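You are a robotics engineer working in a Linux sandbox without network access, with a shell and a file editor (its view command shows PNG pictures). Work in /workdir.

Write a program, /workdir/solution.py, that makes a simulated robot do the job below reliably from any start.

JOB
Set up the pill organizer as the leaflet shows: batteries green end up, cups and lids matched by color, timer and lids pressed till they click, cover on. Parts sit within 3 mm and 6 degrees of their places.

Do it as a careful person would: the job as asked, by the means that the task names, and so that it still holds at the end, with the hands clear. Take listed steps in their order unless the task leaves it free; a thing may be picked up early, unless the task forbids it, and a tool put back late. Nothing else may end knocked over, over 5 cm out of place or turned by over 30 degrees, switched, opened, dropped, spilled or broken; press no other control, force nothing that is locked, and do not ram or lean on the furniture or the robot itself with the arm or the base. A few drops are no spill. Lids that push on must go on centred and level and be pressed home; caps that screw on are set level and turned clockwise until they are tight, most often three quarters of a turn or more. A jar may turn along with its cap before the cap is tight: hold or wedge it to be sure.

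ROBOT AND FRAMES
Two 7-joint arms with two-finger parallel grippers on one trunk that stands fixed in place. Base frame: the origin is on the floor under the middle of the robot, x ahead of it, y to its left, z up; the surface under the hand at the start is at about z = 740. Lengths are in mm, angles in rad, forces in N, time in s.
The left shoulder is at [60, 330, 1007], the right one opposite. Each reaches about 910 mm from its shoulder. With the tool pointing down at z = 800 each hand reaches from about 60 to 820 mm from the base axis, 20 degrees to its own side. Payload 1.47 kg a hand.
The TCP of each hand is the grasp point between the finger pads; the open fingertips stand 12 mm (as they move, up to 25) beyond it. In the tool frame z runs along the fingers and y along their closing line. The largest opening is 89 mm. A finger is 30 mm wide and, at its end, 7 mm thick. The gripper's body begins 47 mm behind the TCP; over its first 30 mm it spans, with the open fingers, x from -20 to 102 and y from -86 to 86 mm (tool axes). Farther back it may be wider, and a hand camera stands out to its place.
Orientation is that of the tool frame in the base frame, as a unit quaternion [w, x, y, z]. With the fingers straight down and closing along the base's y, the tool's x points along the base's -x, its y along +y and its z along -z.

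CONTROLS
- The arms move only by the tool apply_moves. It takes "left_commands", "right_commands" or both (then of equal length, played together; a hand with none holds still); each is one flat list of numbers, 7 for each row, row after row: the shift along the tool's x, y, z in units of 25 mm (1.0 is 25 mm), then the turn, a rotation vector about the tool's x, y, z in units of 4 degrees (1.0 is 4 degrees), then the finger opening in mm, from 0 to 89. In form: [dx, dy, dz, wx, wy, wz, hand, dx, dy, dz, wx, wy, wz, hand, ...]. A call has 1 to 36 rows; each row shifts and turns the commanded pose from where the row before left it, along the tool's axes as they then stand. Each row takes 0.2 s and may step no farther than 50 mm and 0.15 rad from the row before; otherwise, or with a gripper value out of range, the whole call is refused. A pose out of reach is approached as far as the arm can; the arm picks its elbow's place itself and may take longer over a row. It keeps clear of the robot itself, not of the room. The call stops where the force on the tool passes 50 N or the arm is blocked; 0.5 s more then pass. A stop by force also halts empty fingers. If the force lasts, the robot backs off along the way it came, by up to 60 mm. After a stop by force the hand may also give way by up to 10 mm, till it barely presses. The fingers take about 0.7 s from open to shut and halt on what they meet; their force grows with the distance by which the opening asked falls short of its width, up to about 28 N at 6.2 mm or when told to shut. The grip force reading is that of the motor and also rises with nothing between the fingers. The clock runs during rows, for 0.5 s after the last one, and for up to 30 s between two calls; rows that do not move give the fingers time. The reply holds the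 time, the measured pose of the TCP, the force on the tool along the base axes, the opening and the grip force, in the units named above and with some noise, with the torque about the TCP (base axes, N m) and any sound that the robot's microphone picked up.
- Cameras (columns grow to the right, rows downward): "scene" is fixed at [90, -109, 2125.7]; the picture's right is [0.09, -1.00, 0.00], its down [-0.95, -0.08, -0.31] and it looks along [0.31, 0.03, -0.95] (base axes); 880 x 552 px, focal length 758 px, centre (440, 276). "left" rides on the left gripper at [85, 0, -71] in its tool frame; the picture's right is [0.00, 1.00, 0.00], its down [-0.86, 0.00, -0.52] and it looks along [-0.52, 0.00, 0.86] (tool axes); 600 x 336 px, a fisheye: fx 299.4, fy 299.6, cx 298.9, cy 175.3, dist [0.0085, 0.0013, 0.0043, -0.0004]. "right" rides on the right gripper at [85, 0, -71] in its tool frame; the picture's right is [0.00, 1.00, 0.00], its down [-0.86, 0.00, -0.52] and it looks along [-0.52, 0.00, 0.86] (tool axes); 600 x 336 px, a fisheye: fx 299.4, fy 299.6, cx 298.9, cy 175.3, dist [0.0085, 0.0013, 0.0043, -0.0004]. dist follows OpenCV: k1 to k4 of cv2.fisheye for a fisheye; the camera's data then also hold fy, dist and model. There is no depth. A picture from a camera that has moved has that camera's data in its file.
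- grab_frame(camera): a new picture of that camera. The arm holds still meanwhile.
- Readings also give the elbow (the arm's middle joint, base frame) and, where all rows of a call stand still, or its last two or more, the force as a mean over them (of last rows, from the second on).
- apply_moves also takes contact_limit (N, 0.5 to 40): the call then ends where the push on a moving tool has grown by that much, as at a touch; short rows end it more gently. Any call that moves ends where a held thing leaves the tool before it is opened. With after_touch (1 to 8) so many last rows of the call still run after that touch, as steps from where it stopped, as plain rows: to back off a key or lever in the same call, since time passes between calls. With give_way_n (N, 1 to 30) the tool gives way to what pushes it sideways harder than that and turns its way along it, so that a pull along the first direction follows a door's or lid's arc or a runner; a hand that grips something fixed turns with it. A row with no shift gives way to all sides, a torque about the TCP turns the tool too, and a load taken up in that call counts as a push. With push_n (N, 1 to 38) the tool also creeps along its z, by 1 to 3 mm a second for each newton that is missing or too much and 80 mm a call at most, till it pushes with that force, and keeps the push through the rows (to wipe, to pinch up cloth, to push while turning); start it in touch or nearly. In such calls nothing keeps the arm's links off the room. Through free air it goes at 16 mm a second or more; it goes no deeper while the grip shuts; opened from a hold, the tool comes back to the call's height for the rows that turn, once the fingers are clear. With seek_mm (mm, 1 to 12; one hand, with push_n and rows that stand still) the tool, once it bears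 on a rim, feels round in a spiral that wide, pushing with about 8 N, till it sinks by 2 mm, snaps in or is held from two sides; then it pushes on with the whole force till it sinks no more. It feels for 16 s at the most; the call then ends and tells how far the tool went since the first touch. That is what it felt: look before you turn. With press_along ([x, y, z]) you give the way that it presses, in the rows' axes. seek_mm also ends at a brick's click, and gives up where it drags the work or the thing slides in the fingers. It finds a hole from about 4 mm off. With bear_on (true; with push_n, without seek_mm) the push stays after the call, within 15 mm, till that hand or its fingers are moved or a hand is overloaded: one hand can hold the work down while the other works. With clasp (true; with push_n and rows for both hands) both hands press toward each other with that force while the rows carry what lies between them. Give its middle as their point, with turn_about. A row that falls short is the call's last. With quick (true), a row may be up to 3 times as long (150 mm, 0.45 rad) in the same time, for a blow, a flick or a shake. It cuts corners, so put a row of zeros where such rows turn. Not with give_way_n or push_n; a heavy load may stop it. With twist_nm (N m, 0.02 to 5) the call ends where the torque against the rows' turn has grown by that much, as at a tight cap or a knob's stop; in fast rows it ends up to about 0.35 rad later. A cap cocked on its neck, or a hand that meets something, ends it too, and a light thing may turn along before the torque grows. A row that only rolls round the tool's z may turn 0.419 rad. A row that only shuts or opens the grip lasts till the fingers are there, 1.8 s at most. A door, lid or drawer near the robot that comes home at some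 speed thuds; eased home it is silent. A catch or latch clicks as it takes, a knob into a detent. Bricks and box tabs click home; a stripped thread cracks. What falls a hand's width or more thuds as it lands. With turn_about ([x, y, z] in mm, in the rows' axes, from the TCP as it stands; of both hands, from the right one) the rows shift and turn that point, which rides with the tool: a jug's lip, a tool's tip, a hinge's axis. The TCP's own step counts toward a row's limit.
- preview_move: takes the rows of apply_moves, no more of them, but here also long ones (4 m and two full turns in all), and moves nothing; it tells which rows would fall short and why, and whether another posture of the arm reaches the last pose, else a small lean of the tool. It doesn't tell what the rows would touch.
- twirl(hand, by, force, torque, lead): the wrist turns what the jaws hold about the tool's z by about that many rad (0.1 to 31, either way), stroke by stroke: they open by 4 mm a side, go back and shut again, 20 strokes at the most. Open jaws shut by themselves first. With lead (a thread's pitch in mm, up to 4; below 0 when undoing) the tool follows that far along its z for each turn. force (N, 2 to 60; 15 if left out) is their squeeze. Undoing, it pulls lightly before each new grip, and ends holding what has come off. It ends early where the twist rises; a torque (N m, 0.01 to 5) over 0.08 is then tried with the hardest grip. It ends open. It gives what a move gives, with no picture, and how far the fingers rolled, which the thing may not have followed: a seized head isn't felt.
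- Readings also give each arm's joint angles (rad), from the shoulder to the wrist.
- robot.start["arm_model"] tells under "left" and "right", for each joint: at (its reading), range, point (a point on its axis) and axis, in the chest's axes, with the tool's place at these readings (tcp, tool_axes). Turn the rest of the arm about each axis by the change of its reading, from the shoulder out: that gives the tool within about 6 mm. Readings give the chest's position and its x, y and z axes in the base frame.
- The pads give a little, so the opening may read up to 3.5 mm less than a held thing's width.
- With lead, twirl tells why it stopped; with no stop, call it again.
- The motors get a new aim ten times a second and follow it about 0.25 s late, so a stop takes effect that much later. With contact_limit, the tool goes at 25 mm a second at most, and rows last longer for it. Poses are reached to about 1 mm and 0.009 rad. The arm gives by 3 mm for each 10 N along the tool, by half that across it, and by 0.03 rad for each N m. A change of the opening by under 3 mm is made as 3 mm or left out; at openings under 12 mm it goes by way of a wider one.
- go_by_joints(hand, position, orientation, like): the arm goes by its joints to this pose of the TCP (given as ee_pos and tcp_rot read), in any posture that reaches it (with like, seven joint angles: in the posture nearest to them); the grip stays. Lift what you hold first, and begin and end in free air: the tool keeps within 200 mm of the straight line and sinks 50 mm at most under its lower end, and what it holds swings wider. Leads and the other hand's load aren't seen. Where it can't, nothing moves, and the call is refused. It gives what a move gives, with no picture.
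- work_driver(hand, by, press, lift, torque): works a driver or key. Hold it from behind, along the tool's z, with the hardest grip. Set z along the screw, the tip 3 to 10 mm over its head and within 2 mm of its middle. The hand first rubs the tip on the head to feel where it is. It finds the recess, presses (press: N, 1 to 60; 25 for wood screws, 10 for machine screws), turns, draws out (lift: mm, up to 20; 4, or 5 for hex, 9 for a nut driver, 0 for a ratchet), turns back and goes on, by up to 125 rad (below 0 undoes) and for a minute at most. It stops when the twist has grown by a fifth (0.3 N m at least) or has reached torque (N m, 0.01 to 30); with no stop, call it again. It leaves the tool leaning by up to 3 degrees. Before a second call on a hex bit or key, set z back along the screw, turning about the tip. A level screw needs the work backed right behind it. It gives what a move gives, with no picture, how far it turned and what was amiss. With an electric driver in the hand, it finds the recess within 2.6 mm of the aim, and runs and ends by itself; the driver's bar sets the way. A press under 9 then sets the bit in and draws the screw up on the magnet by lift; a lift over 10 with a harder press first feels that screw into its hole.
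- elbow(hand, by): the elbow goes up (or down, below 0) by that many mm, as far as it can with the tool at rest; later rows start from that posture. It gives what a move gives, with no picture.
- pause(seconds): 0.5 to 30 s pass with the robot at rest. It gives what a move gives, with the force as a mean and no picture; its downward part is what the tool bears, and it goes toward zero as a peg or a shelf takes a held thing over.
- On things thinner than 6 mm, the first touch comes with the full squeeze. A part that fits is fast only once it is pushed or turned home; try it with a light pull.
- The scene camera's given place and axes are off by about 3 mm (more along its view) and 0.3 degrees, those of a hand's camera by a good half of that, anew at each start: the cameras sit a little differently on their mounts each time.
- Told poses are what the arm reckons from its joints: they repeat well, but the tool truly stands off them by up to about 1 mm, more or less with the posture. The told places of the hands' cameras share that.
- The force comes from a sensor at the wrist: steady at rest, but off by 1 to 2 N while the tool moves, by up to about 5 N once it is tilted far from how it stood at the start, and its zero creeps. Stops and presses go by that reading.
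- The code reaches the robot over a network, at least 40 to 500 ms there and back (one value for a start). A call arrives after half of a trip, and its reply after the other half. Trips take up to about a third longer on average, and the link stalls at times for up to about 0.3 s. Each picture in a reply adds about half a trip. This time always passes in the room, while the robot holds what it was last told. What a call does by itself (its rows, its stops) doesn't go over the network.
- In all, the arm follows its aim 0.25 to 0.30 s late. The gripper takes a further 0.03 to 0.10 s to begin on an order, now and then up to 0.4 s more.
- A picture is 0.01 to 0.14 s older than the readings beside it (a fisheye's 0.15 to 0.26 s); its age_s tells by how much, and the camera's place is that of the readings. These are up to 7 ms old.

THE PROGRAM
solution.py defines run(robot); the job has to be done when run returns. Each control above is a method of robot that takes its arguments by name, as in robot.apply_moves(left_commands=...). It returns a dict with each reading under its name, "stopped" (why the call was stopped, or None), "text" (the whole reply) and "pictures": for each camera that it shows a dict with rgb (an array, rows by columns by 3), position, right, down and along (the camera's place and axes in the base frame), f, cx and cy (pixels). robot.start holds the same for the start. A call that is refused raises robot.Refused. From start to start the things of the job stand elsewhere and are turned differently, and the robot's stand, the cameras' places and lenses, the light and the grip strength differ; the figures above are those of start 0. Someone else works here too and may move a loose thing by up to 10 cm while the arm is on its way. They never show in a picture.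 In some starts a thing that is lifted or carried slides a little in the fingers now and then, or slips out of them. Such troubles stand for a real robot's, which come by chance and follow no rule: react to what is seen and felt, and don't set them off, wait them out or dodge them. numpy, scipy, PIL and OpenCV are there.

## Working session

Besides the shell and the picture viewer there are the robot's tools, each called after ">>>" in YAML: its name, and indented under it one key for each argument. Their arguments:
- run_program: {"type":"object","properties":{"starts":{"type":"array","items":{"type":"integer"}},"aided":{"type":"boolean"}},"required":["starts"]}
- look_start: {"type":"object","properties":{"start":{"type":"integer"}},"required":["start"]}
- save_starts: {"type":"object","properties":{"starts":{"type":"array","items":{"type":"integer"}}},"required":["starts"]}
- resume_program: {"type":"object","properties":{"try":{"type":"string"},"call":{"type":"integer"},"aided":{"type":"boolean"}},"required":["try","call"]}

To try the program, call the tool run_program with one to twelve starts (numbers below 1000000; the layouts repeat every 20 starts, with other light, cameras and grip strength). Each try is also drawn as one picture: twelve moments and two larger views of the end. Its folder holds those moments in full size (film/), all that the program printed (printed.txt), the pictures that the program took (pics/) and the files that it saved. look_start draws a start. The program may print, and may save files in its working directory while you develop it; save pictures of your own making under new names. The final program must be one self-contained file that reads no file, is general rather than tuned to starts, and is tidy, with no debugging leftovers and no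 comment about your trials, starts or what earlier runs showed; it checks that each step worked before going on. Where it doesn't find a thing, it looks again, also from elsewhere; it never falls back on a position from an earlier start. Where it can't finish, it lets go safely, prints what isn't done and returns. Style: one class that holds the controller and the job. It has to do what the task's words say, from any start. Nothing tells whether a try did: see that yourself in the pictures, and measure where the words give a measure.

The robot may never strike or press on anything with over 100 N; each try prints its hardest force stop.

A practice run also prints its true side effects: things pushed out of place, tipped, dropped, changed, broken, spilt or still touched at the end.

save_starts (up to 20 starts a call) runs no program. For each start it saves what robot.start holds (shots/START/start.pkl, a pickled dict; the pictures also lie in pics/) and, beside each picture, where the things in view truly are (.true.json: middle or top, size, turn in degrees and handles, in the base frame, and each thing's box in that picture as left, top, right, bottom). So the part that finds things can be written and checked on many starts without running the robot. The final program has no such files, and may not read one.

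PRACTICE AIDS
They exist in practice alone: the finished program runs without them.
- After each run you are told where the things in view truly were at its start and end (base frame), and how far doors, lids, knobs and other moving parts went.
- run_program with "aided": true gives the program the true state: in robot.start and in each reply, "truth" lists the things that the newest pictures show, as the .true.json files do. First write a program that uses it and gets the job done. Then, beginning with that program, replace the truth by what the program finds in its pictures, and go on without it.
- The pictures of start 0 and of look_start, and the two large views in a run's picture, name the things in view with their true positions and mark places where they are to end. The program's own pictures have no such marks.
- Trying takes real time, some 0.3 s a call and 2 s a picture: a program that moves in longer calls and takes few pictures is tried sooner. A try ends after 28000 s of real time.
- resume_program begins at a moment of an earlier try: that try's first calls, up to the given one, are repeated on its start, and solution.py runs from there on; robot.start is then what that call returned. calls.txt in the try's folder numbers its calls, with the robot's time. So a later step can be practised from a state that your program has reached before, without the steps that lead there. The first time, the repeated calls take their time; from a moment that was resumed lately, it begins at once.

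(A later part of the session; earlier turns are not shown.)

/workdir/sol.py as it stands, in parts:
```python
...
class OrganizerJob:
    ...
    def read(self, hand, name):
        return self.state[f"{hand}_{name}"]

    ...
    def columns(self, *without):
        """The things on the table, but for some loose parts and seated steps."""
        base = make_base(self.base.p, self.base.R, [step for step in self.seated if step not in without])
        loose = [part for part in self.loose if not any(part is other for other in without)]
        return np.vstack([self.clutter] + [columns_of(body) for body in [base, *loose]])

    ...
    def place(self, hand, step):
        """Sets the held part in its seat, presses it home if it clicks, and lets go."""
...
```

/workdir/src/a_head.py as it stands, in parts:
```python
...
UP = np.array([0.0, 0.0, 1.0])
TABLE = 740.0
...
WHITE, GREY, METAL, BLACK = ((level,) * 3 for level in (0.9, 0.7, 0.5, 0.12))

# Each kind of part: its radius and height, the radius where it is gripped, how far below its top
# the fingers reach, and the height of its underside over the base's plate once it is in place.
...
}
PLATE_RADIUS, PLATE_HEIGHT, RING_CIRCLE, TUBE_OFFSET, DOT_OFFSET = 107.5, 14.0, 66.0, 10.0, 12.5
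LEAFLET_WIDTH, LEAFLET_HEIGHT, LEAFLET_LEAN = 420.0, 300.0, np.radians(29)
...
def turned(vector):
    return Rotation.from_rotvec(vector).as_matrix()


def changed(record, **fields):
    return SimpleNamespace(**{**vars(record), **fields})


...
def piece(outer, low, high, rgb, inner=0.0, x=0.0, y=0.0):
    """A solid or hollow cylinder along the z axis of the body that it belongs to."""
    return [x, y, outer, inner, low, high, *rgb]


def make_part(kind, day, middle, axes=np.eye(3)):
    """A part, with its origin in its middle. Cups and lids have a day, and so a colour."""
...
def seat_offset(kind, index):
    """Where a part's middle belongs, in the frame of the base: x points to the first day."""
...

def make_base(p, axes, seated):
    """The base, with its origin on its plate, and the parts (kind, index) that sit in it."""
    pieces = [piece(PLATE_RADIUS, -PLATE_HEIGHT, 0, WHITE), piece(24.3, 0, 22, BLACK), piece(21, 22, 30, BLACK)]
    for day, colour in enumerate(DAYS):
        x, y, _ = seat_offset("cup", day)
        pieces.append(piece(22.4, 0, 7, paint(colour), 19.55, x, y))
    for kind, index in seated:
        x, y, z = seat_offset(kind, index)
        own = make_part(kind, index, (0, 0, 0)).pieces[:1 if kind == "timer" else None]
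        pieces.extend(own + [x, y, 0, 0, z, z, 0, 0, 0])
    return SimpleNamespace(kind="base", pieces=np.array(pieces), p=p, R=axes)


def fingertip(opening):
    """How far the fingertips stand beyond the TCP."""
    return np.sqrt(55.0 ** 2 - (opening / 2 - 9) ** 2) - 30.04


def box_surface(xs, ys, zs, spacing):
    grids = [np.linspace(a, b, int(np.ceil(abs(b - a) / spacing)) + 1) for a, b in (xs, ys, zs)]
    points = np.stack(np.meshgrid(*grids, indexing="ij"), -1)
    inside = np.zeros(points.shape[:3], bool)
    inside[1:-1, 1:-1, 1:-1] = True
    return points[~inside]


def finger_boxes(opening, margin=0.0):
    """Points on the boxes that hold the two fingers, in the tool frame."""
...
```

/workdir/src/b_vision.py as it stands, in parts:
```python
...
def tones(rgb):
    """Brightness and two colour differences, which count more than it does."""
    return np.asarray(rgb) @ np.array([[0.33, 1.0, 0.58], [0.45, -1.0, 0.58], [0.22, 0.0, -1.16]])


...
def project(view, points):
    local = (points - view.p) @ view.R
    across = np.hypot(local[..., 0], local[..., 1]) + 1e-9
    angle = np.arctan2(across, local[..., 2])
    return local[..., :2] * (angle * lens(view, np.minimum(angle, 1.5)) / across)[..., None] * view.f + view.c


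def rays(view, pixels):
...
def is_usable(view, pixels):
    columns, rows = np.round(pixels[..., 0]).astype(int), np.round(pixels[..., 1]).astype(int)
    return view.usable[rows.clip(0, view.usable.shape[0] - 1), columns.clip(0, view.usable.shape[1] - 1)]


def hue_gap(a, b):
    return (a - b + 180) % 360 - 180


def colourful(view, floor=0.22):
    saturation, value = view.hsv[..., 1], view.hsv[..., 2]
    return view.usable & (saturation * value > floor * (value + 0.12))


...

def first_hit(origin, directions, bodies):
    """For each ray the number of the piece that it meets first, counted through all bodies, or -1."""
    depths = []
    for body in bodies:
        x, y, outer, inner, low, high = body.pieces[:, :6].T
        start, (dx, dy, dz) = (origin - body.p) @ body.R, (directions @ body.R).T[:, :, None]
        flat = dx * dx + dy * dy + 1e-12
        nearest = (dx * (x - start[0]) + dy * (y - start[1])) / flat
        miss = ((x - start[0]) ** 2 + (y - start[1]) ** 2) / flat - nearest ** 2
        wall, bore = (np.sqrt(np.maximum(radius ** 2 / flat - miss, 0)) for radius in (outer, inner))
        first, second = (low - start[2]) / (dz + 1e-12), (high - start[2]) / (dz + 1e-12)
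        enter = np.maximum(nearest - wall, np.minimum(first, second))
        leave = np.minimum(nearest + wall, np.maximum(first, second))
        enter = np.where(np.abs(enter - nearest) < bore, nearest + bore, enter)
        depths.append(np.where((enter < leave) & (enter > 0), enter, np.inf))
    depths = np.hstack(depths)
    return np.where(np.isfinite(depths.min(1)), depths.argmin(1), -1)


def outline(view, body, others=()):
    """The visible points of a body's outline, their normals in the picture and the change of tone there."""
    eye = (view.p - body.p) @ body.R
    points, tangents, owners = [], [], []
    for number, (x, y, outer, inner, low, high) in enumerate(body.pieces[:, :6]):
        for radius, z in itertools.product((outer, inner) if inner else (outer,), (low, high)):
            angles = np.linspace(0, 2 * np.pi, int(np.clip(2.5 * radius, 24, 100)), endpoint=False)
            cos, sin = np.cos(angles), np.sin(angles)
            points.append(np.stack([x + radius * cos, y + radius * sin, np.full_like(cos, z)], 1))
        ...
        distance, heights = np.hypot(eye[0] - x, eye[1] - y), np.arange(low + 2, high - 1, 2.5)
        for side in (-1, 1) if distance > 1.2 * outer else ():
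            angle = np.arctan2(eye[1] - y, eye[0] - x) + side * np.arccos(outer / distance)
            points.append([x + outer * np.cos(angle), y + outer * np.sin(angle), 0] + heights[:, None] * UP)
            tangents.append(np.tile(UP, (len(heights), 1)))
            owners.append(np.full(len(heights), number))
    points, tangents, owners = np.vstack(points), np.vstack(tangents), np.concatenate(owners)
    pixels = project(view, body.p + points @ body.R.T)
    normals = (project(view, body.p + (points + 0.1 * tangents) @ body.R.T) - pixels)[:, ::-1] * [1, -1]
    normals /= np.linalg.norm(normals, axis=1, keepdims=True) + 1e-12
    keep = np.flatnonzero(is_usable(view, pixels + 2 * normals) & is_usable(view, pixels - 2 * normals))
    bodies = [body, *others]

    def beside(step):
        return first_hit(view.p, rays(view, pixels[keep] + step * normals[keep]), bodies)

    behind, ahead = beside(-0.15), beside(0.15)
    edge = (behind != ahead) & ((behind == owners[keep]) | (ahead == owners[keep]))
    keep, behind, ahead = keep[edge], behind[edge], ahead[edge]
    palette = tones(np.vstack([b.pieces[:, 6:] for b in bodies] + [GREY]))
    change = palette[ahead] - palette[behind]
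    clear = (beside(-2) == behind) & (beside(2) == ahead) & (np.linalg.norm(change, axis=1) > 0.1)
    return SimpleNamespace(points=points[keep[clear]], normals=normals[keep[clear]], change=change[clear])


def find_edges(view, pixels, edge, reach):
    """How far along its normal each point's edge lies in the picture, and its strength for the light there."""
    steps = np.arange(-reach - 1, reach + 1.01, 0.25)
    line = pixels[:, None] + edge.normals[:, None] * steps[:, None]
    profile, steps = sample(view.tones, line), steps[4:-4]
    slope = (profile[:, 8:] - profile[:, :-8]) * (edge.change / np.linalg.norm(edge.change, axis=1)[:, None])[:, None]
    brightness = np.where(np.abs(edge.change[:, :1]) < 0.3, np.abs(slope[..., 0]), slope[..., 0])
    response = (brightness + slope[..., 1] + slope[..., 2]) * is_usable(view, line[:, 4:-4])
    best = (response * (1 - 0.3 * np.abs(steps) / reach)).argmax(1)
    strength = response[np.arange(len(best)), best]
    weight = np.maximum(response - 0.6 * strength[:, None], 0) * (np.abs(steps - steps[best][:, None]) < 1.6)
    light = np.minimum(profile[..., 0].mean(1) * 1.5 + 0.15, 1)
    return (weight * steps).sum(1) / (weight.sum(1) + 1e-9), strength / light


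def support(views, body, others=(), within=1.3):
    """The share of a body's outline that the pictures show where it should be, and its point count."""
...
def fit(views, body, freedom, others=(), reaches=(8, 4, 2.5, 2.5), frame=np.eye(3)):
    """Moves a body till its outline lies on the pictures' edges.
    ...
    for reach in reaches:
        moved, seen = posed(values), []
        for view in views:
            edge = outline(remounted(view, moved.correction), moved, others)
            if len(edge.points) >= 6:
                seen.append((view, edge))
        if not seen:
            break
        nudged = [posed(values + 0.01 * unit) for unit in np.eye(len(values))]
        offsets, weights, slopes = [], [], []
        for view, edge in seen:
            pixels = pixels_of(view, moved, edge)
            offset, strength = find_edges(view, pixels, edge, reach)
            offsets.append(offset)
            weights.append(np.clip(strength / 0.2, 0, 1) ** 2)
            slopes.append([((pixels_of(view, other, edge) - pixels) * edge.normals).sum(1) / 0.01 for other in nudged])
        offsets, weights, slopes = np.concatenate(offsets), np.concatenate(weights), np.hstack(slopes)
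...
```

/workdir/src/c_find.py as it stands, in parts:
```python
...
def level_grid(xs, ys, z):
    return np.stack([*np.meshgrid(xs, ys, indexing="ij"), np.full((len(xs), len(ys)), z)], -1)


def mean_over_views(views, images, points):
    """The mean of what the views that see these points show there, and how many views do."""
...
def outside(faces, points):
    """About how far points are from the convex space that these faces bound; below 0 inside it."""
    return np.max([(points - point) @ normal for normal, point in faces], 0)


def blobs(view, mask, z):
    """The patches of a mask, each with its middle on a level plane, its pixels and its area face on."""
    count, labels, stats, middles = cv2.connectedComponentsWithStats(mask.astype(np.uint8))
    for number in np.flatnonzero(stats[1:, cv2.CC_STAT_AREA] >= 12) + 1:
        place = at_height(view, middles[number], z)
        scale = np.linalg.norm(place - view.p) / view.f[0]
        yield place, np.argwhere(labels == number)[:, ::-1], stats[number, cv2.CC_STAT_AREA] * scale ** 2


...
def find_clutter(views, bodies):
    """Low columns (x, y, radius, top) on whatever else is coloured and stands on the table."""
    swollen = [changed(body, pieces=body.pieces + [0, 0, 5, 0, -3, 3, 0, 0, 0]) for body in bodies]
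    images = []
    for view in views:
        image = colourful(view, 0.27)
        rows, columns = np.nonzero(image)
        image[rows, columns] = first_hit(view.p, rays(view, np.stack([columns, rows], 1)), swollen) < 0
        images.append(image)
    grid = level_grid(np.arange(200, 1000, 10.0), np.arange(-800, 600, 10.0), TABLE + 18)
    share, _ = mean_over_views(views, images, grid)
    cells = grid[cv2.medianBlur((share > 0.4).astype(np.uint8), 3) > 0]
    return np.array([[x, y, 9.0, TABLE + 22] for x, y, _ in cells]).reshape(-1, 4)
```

View /workdir/v/a.png

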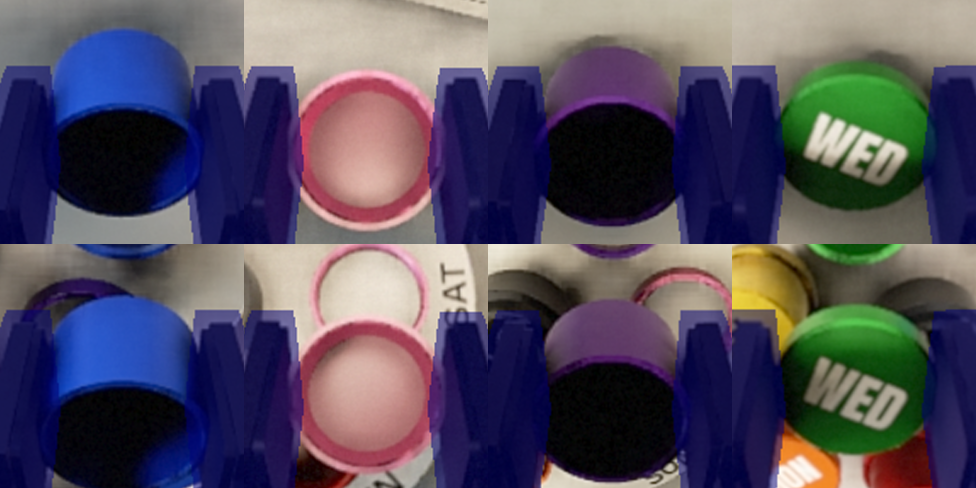

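```bash
cd /workdir && cp -r src src_v1 && python3 - <<'EOF'
s=open('src/a_head.py').read()
old=s[s.index('# Each kind of part:'):s.index('PLATE_RADIUS, PLATE_HEIGHT')]
new='''# Each kind of part: its radius and height, the radius where it is gripped, how far below its top the
# fingers reach, the height of its underside over the base's plate once it is in place, how far above
# that it meets the rim that it has to pass, and the lean from which it surely falls back upright.
KINDS = {
    "battery": SimpleNamespace(radius=7.0, height=50.5, grip=7.0, bite=12.0, seat=0.0, entry=30.0, lean=0.1),
    "timer": SimpleNamespace(radius=24.4, height=35.0, grip=24.2, bite=16.0, seat=22.0, entry=29.0, lean=0.6),
    "cup": SimpleNamespace(radius=19.0, height=30.0, grip=19.0, bite=14.0, seat=0.0, entry=7.0, lean=0.6),
    "lid": SimpleNamespace(radius=20.0, height=14.0, grip=20.0, bite=8.0, seat=24.0, entry=7.0, lean=1.15),
    "cover": SimpleNamespace(radius=93.5, height=88.0, grip=13.7, bite=14.0, seat=0.0, entry=58.0, lean=0.3),
}
'''
s=s.replace(old,new)
s=s.replace('''def make_base(p, axes, seated):''','''def part_in_seat(base, step):
    """The part of a step (kind, index) where it belongs, less the timer's dot, which may be anywhere."""
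    part = make_part(*step, base.p + base.R @ seat_offset(*step), base.R)
    return changed(part, pieces=part.pieces[:1 if part.kind == "timer" else None])


def make_base(p, axes, seated):''')
old=s[s.index('    for kind, index in seated:'):s.index('    return SimpleNamespace(kind="base"')]
new='''    for step in seated:
        part = part_in_seat(SimpleNamespace(p=np.zeros(3), R=np.eye(3)), step)
        pieces.extend(part.pieces + np.r_[part.p[:2], 0, 0, part.p[2], part.p[2], 0, 0, 0])
'''
s=s.replace(old,new)
s=s.replace('and the parts (kind, index) that sit in it.','and the parts of the steps that are done.')
s=s.replace('''def changed(record''','''def unit(vectors):
    return vectors / (np.linalg.norm(vectors, axis=-1, keepdims=True) + 1e-12)


def changed(record''')
open('src/a_head.py','w').write(s)

s=open('src/b_vision.py').read()
old=s[s.index('def first_hit'):s.index('def outline')]
new='''def depths(origins, directions, body):
    """How far each ray goes till it meets each piece of a body; infinitely far where it misses."""
    x, y, outer, inner, low, high = body.pieces[:, :6].T
    start, (dx, dy, dz) = ((np.atleast_2d(vectors) @ body.R).T[:, :, None] for vectors in (origins - body.p, directions))
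    flat = dx * dx + dy * dy + 1e-12
    nearest = (dx * (x - start[0]) + dy * (y - start[1])) / flat
    miss = ((x - start[0]) ** 2 + (y - start[1]) ** 2) / flat - nearest ** 2
    wall, bore = (np.sqrt(np.maximum(radius ** 2 / flat - miss, 0)) for radius in (outer, inner))
    first, second = (low - start[2]) / (dz + 1e-12), (high - start[2]) / (dz + 1e-12)
    enter = np.maximum(nearest - wall, np.minimum(first, second))
    leave = np.minimum(nearest + wall, np.maximum(first, second))
    enter = np.where(np.abs(enter - nearest) < bore, nearest + bore, enter)
    return np.where((enter < leave) & (enter > 0), enter, np.inf)


def first_hit(origin, directions, bodies):
    """For each ray the number of the piece that it meets first, counted through all bodies, or -1."""
    reach = np.hstack([depths(origin, directions, body) for body in bodies])
    return np.where(np.isfinite(reach.min(1)), reach.argmin(1), -1)


def palette_of(bodies):
    """The colours of the bodies' pieces, with the table's at the end."""
    return np.vstack([body.pieces[:, 6:] for body in bodies] + [GREY])


'''
s=s.replace(old,new)
s=s.replace("palette = tones(np.vstack([b.pieces[:, 6:] for b in bodies] + [GREY]))","palette = tones(palette_of(bodies))")
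s=s.replace('''    normals = (project(view, body.p + (points + 0.1 * tangents) @ body.R.T) - pixels)[:, ::-1] * [1, -1]
    normals /= np.linalg.norm(normals, axis=1, keepdims=True) + 1e-12
''','''    normals = unit(project(view, body.p + (points + 0.1 * tangents) @ body.R.T) - pixels)[:, ::-1] * [1, -1]
''')
s=s.replace("(edge.change / np.linalg.norm(edge.change, axis=1)[:, None])[:, None]","unit(edge.change)[:, None]")
s=s.replace("nudged = [posed(values + 0.01 * unit) for unit in np.eye(len(values))]","nudged = [posed(values + nudge) for nudge in 0.01 * np.eye(len(values))]")
open('src/b_vision.py','w').write(s)

s=open('src/c_find.py').read()
s=s.replace("cv2.CC_STAT_AREA] >= 12)","cv2.CC_STAT_AREA] >= 7)")
s=s.replace('"""Low columns (x, y, radius, top) on','"""Low columns on').replace("[[x, y, 9.0, TABLE + 22] for x, y, _ in cells]).reshape(-1, 4)","[[x, y, 9.0, 0.0, TABLE + 22] for x, y, _ in cells]).reshape(-1, 5)")
open('src/c_find.py','w').write(s)
EOF
cat > src/c_stray.py <<'EOF'

# ---------------------------------------------------------------------------------- parts that lie anyhow

def likeness(hsv, rgb):
    """From 0 to 1, how much pixels look like surfaces of these colours, in whatever light."""
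    own = cv2.cvtColor(np.float32(rgb)[None], cv2.COLOR_RGB2HSV)[0]
    hue, saturation, value = np.moveaxis(hsv, -1, 0)
    vivid, dark = np.clip(saturation * value / (value + 0.12) / 0.15 - 0.9, 0, 1), np.clip(2 - value / 0.15, 0, 1)
    tinted = vivid * np.exp(-(hue_gap(hue, own[:, 0]) / 24) ** 2) + 0.4 * dark * (1 - vivid)
    plain = (1 - vivid) * np.where(own[:, 2] < 0.3, 0.4 + 0.6 * dark, 1 - 0.6 * dark)
    return np.where(own[:, 1] > 0.2, tinted, plain)


def gains(view, pixels, part, known):
    """For each pixel its ray, how far that goes among the known things, and how much better than they
    each piece of a part would explain it."""
    directions, hsv = rays(view, pixels), view.hsv[pixels[:, 1], pixels[:, 0]]
    table = (TABLE - view.p[2]) / np.minimum(directions[:, 2:], -1e-3)
    reach = np.hstack([depths(view.p, directions, body) for body in known] + [table])
    before = likeness(hsv, palette_of(known)[reach.argmin(1)])
    return directions, reach.min(1), likeness(hsv[:, None], part.pieces[:, 6:]) - before[:, None]


def mark_of(part):
    """The number of a part's most colourful piece, and where its middle is on the part."""
    number = np.ptp(part.pieces[:, 6:], axis=1).argmax()
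    return number, np.array([*part.pieces[number, :2], part.pieces[number, 4:6].mean()])


def find_spots(views, part, known, barriers, count):
    """The places where the views best agree on a part's colour that nothing known accounts for."""
    images = []
    for view in views:
        image, pixels = np.zeros(view.usable.shape, np.float32), np.argwhere(colourful(view, 0.15))[:, ::-1]
        if len(pixels):
            image[pixels[:, 1], pixels[:, 0]] = np.maximum(gains(view, pixels, part, known)[2][:, mark_of(part)[0]], 0)
        images.append(cv2.GaussianBlur(image, (0, 0), 1.0))
    xs, ys = np.arange(200, 950, 4.0), np.arange(-800, 650, 4.0)
    points, votes = [], []
    for z in TABLE + np.arange(5, 140 if part.kind == "cover" else 90, 7):
        grid = level_grid(xs, ys, z).astype(np.float32)
        share, seen = mean_over_views(views, images, grid)
        vote = share * seen / (seen + 2) * (seen > 1) * np.all([outside(faces, grid) > 0 for faces in barriers], 0)
        points.append(grid[vote > 0.1])
        votes.append(vote[vote > 0.1])
    points, votes, spots = np.vstack(points), np.concatenate(votes), []
    while len(spots) < count and votes.any():
        distance = np.linalg.norm(points - points[votes.argmax()], axis=1)
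        spots.append(np.average(points, 0, votes ** 4 * (distance < 30)))
        votes = votes * (distance > 60)
    return spots


def find_pose(views, part, spot, known, random):
    """The pose of a part whose colour shows at a spot: first by its colours' areas, then by its outline."""
    tables = []
    for view in views:
        size = 62 * view.f[0] / np.linalg.norm(spot - view.p)
        offsets = np.linspace(-size, size, 50 if len(views) > 4 else 70)
        pixels = np.round(project(view, spot) + level_grid(offsets, offsets, 0)[..., :2].reshape(-1, 2)).astype(int)
        pixels = pixels[is_usable(view, pixels)]
        if len(pixels):
            tables.append((np.tile(view.p, (len(pixels), 1)), *gains(view, pixels, part, known)))
    origins, directions, limits, gain = (np.concatenate(column) for column in zip(*tables))
    mark = mark_of(part)[1]

    def posed(place, axes):
        body = changed(part, p=place - axes @ mark, R=axes, place=place)
        reach = depths(origins, directions, body)
        hit = np.flatnonzero(reach.min(1) < limits)
        body.gain = gain[hit, reach[hit].argmin(1)].sum()
        return body

    def improved(body):
        for spread in np.geomspace(1, 0.12, 60):
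            other = posed(body.place + random.normal(0, 4 * spread, 3), turned(random.normal(0, 0.3 * spread, 3)) @ body.R)
            body = other if other.gain > body.gain else body
        return body

    def best(bodies, count, key):
        return sorted(bodies, key=key, reverse=True)[:count]

    turns = Rotation.from_quat(random.normal(size=(200, 4))).as_matrix()
    bodies = [posed(spot + random.normal(0, 3, 3), axes) for axes in turns]
    bodies = best(map(improved, best(bodies, 12, lambda body: body.gain)), 5, lambda body: body.gain)
    if part.kind == "timer":
        bodies = [posed(body.place, axes @ turned(UP * roll)) for body in bodies
                  for axes in (body.R, np.eye(3)) for roll in np.arange(16) * np.pi / 8]
        bodies = best(bodies, 8, lambda body: support(views, body, known, 4)[0])
    elif part.kind != "battery":
        bodies += [posed(body.place, body.R * [1, -1, -1]) for body in bodies]
    bodies = [fit(views, body, (4, 4, 4, 0.2, 0.2, 0.2), known, (8, 5, 3, 2.5)) for body in bodies]
    most = max(body.gain for body in bodies) + 1e-9
    for body in bodies:
        body.gain = posed(body.p + body.R @ mark, body.R).gain
    body = max(bodies, key=lambda body: body.score + 0.5 * body.gain / abs(most))
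    if shows_top(views, body, known) < 0:
        body = fit(views, posed(body.p + body.R @ mark, body.R * [1, -1, -1]), (2, 2, 2, 0.1, 0.1, 0.1), known, (4, 2.5))
    return body


def shows_top(views, part, known):
    """Above 0 if the end of a part that is taken for its top looks like it. A cup's top is open, a lid's bears a word."""
    if part.kind == "cover":
        return part.R[2, 2]
    return 1.0
EOF
cat > src/d_plan.py <<'EOF'

# ---------------------------------------------------------------------------------- the hand's poses
# A pose is (x, y, z, yaw, tilt). The fingers always close along a level line; the camera's side of
# the hand faces the yaw, and the tilt swings the fingers towards that side.

YAWS = np.radians(np.arange(-130, 131, 10.0))
TILTS = np.radians(np.arange(-20, 56, 5.0))
ALL_TILTS = np.radians(np.arange(-35, 81, 5.0))
CRUISE = TABLE + 150
HOVER = 55.0


def axes_of(poses):
    cos, sin, upright, lean = np.cos(poses[..., 3]), np.sin(poses[..., 3]), np.cos(poses[..., 4]), np.sin(poses[..., 4])
    return np.stack([np.stack([upright * cos, upright * sin, lean], -1), np.stack([sin, -cos, 0 * cos], -1),
                     np.stack([lean * cos, lean * sin, -upright], -1)], -1)


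def forward_of(pose):
    return np.array([np.cos(pose[3]), np.sin(pose[3]), 0.0])


def shifted(poses, by):
    return poses + np.pad(by, (0, 2))


def between(start, end, step=30.0):
    """Poses from one to another, one for each row, setting out and arriving gently."""
    count = int(np.ceil(max(np.linalg.norm((end - start)[:3]) / step, np.linalg.norm((end - start)[3:]) / 0.088)))
    count = max(count, 3) if np.abs(end - start).max() > 0.002 else 1
    return start + (end - start) * (1 - np.cos(np.pi * np.arange(1, count + 1) / count))[:, None] / 2


def round_about(start, end, centre, radius):
    """Corners that lead from one pose round a circle to just outside of another pose."""
    first, last = (complex(*(pose[:2] - centre[:2])) for pose in (start, end))
    sweep = np.angle(last * first.conjugate())
    shares = np.linspace(0, 1, int(abs(sweep) / 0.7) + 2)[1:]
    places = np.interp(shares, [0, 1], [max(abs(first), radius), radius]) * np.exp(1j * (np.angle(first) + sweep * shares))
    corners = start + shares[:, None] * (end - start)
    corners[:, :2] = centre[:2] + np.stack([places.real, places.imag], 1)
    return list(corners)


def hand_points(opening):
    """Points on the fingers, the gripper's body, its camera and the wrist, in the tool frame."""
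    span = max(opening / 2 + 42, 55)
    boxes = [((-22, 22), (-span, span), (-77, -45)), ((-38, 38), (-55, 55), (-150, -60)),
             ((-62, -38), (-25, 25), (-122, -76)), ((38, 113), (-22, 22), (-102, -60))]
    angles = np.arange(16) * np.pi / 8
    wrist = [(60 * np.cos(angle), 60 * np.sin(angle), z) for angle in angles for z in (-150, -200, -250, -300)]
    return np.vstack([*finger_boxes(opening), *(box_surface(*box, 16) for box in boxes), wrist])


def load_points(held):
    """Points on both ends of a held part, in the tool frame."""
    kind = KINDS[held.kind]
    angles = np.linspace(0, 2 * np.pi, int(12 + kind.radius / 2), endpoint=False)
    circle = np.stack([np.cos(angles), np.sin(angles), 0 * angles], 1)
    return held.p + np.vstack([kind.radius * circle - kind.height / 2 * UP, kind.grip * circle + kind.height / 2 * UP]) @ held.R.T


def tips_at(width, tilt):
    """The point between the fingertips, towards their lower corner, that grips are laid out from."""
    return np.array([-np.clip(20 * np.sin(tilt), -10, 10), 0, fingertip(width)])


def grip_on(part, tilt):
    """An upright part as it will lie in the tool frame when a hand with this tilt takes it."""
    kind, axes = KINDS[part.kind], axes_of(np.array([0, 0, 0, 0, tilt]))
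    return changed(part, p=tips_at(2 * kind.grip, tilt) - (kind.height / 2 - kind.bite) * UP @ axes, R=axes.T,
                   width=2 * kind.grip)


def any_grips_on(part, yaw):
    """The ways to take a part that lies anyhow, by its sides or by its ends, with a hand at this yaw.

    Each has a cost, the hand's pose, the opening to come down with and the part in the tool frame.
    """
    kind, axis = KINDS[part.kind], part.R[:, 2]
    closing = axes_of(np.array([0, 0, 0, yaw, 0]))[:, 1]
    skew, (low, high) = closing @ axis, (part.pieces[0, 4], part.pieces[:, 5].max())
    if abs(skew) < 0.36:
        width, aligned, error = 2 * kind.grip, unit(axis - skew * closing), abs(skew)
        contacts = np.arange(low + 0.5, high, 1.0)[:, None] * aligned
    elif abs(skew) > 0.93 and part.kind != "cover":
        width, aligned, error = kind.height, np.sign(skew) * closing, np.sqrt(1 - min(skew ** 2, 1))
        contacts = np.arange(5 - kind.grip, kind.grip, 1.0)[:, None] * UP
    else:
        return
    middle = (low + high) / 2
    opening = 2 * kind.grip * np.sqrt(1 - min(skew ** 2, 1)) + (high - low) * abs(skew) + 9
    for tilt, ahead, depth in itertools.product(ALL_TILTS[:20:2], (-16, -8, 0, 8, 16), (-12, -6, -1, 2, 4, 7, 11)):
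        pose = np.array([0, 0, 0, yaw, tilt])
        axes, tips = axes_of(pose), tips_at(width, tilt)
        pose[:3] = part.p + middle * axis + ahead * forward_of(pose) - depth * UP - axes @ tips
        centre = (part.p + middle * (axis - aligned) - pose[:3]) @ axes
        x, _, z = (centre + contacts @ axes).T
        hold = np.clip(np.minimum(15 - np.abs(x), np.minimum(tips[2] - z, z - tips[2] + 35)) / 4, 0, 1).sum()
        if hold > 3:
            turn = Rotation.align_vectors([aligned @ axes], [UP])[0].as_matrix()
            yield (6 / hold) ** 2 + (error / 0.2) ** 2, pose, opening, changed(part, p=centre, R=turn, width=width)


def ways_down(held, hand):
    """For each tilt, the cost of letting go of a part with it on the table, and the TCP's height for that.

    It is best left upright or leaning so little that it rights itself, and next best on its side.
    """
    kind, ups = KINDS[held.kind], np.stack([np.sin(ALL_TILTS), 0 * ALL_TILTS, -np.cos(ALL_TILTS)])
    lean = np.arccos(np.clip(held.R[:, 2] @ ups, -1, 1))
    below = -(load_points(held) @ ups).min(0)
    height = np.maximum(below, 2 - (hand @ ups).min(0))
    fall = height - below
    rights = (lean < kind.lean) & (fall < 22 * kind.lean)
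    return np.where(rights, 3 * (lean / kind.lean) ** 2, 14 + ((lean - np.pi / 2) / 0.45) ** 2) + fall / 6, height


def holding_at(held, middle, yaw, tilt):
    """The poses in which the hand holds a part with its middle at this place."""
    poses = np.stack(np.broadcast_arrays(0.0, 0.0, 0.0, yaw, tilt), -1)
    poses[..., :3] = middle - axes_of(poses) @ held.p
    return poses


def columns_of(body):
    """The upright cylinders (x, y, outer and inner radius, top) that a standing body takes up."""
    pieces = body.pieces
    if body.kind == "cover":
        pieces = np.vstack([pieces, piece(KINDS["cover"].radius, -44, 24, GREY)])
    tops = body.p + pieces[:, [0, 1, 5]] @ body.R.T
    return np.column_stack([tops[:, :2], pieces[:, 2:4], tops[:, 2]])


def beside_columns(points, columns):
    """How far each point is, on the level, from each column."""
    distance = np.hypot(points[:, :1] - columns[:, 0], points[:, 1:2] - columns[:, 1])
    return np.maximum(distance - columns[:, 2], np.where(columns[:, 3] > 0, columns[:, 3], -np.inf) - distance)


def clearance(poses, points, columns, barriers):
    """For each pose, how far points of the tool frame stay from the things on the table."""
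    world = poses[:, None, :3] + points @ axes_of(poses).swapaxes(1, 2)
    gaps = np.min([outside(faces, world) for faces in barriers] + [3 * (world[..., 2] - TABLE)], 0).min(1)
    for number, cloud in enumerate(world):
        cloud = cloud[cloud[:, 2] < columns[:, 4].max() + 30]
        extent = np.linalg.norm(cloud[:, :2] - poses[number, :2], axis=1).max(initial=0)
        near = columns[np.hypot(*(columns[:, :2] - poses[number, :2]).T) < columns[:, 2] + extent + 30]
        cloud = cloud[cloud[:, 2] < near[:, 4].max(initial=0) + 30]
        across, above = beside_columns(cloud, near), cloud[:, 2:] - near[:, 4]
        gap = np.where((across > 0) & (above > 0), np.hypot(across, above), np.maximum(across, above))
        gaps[number] = min(gaps[number], gap.min(initial=30))
    return gaps


def crowding(gaps, wanted=9.0):
    return np.where(gaps < 0.5, np.inf, (np.maximum(wanted - gaps, 0) / 3) ** 2)

EOF
```

```text
(no output)
```

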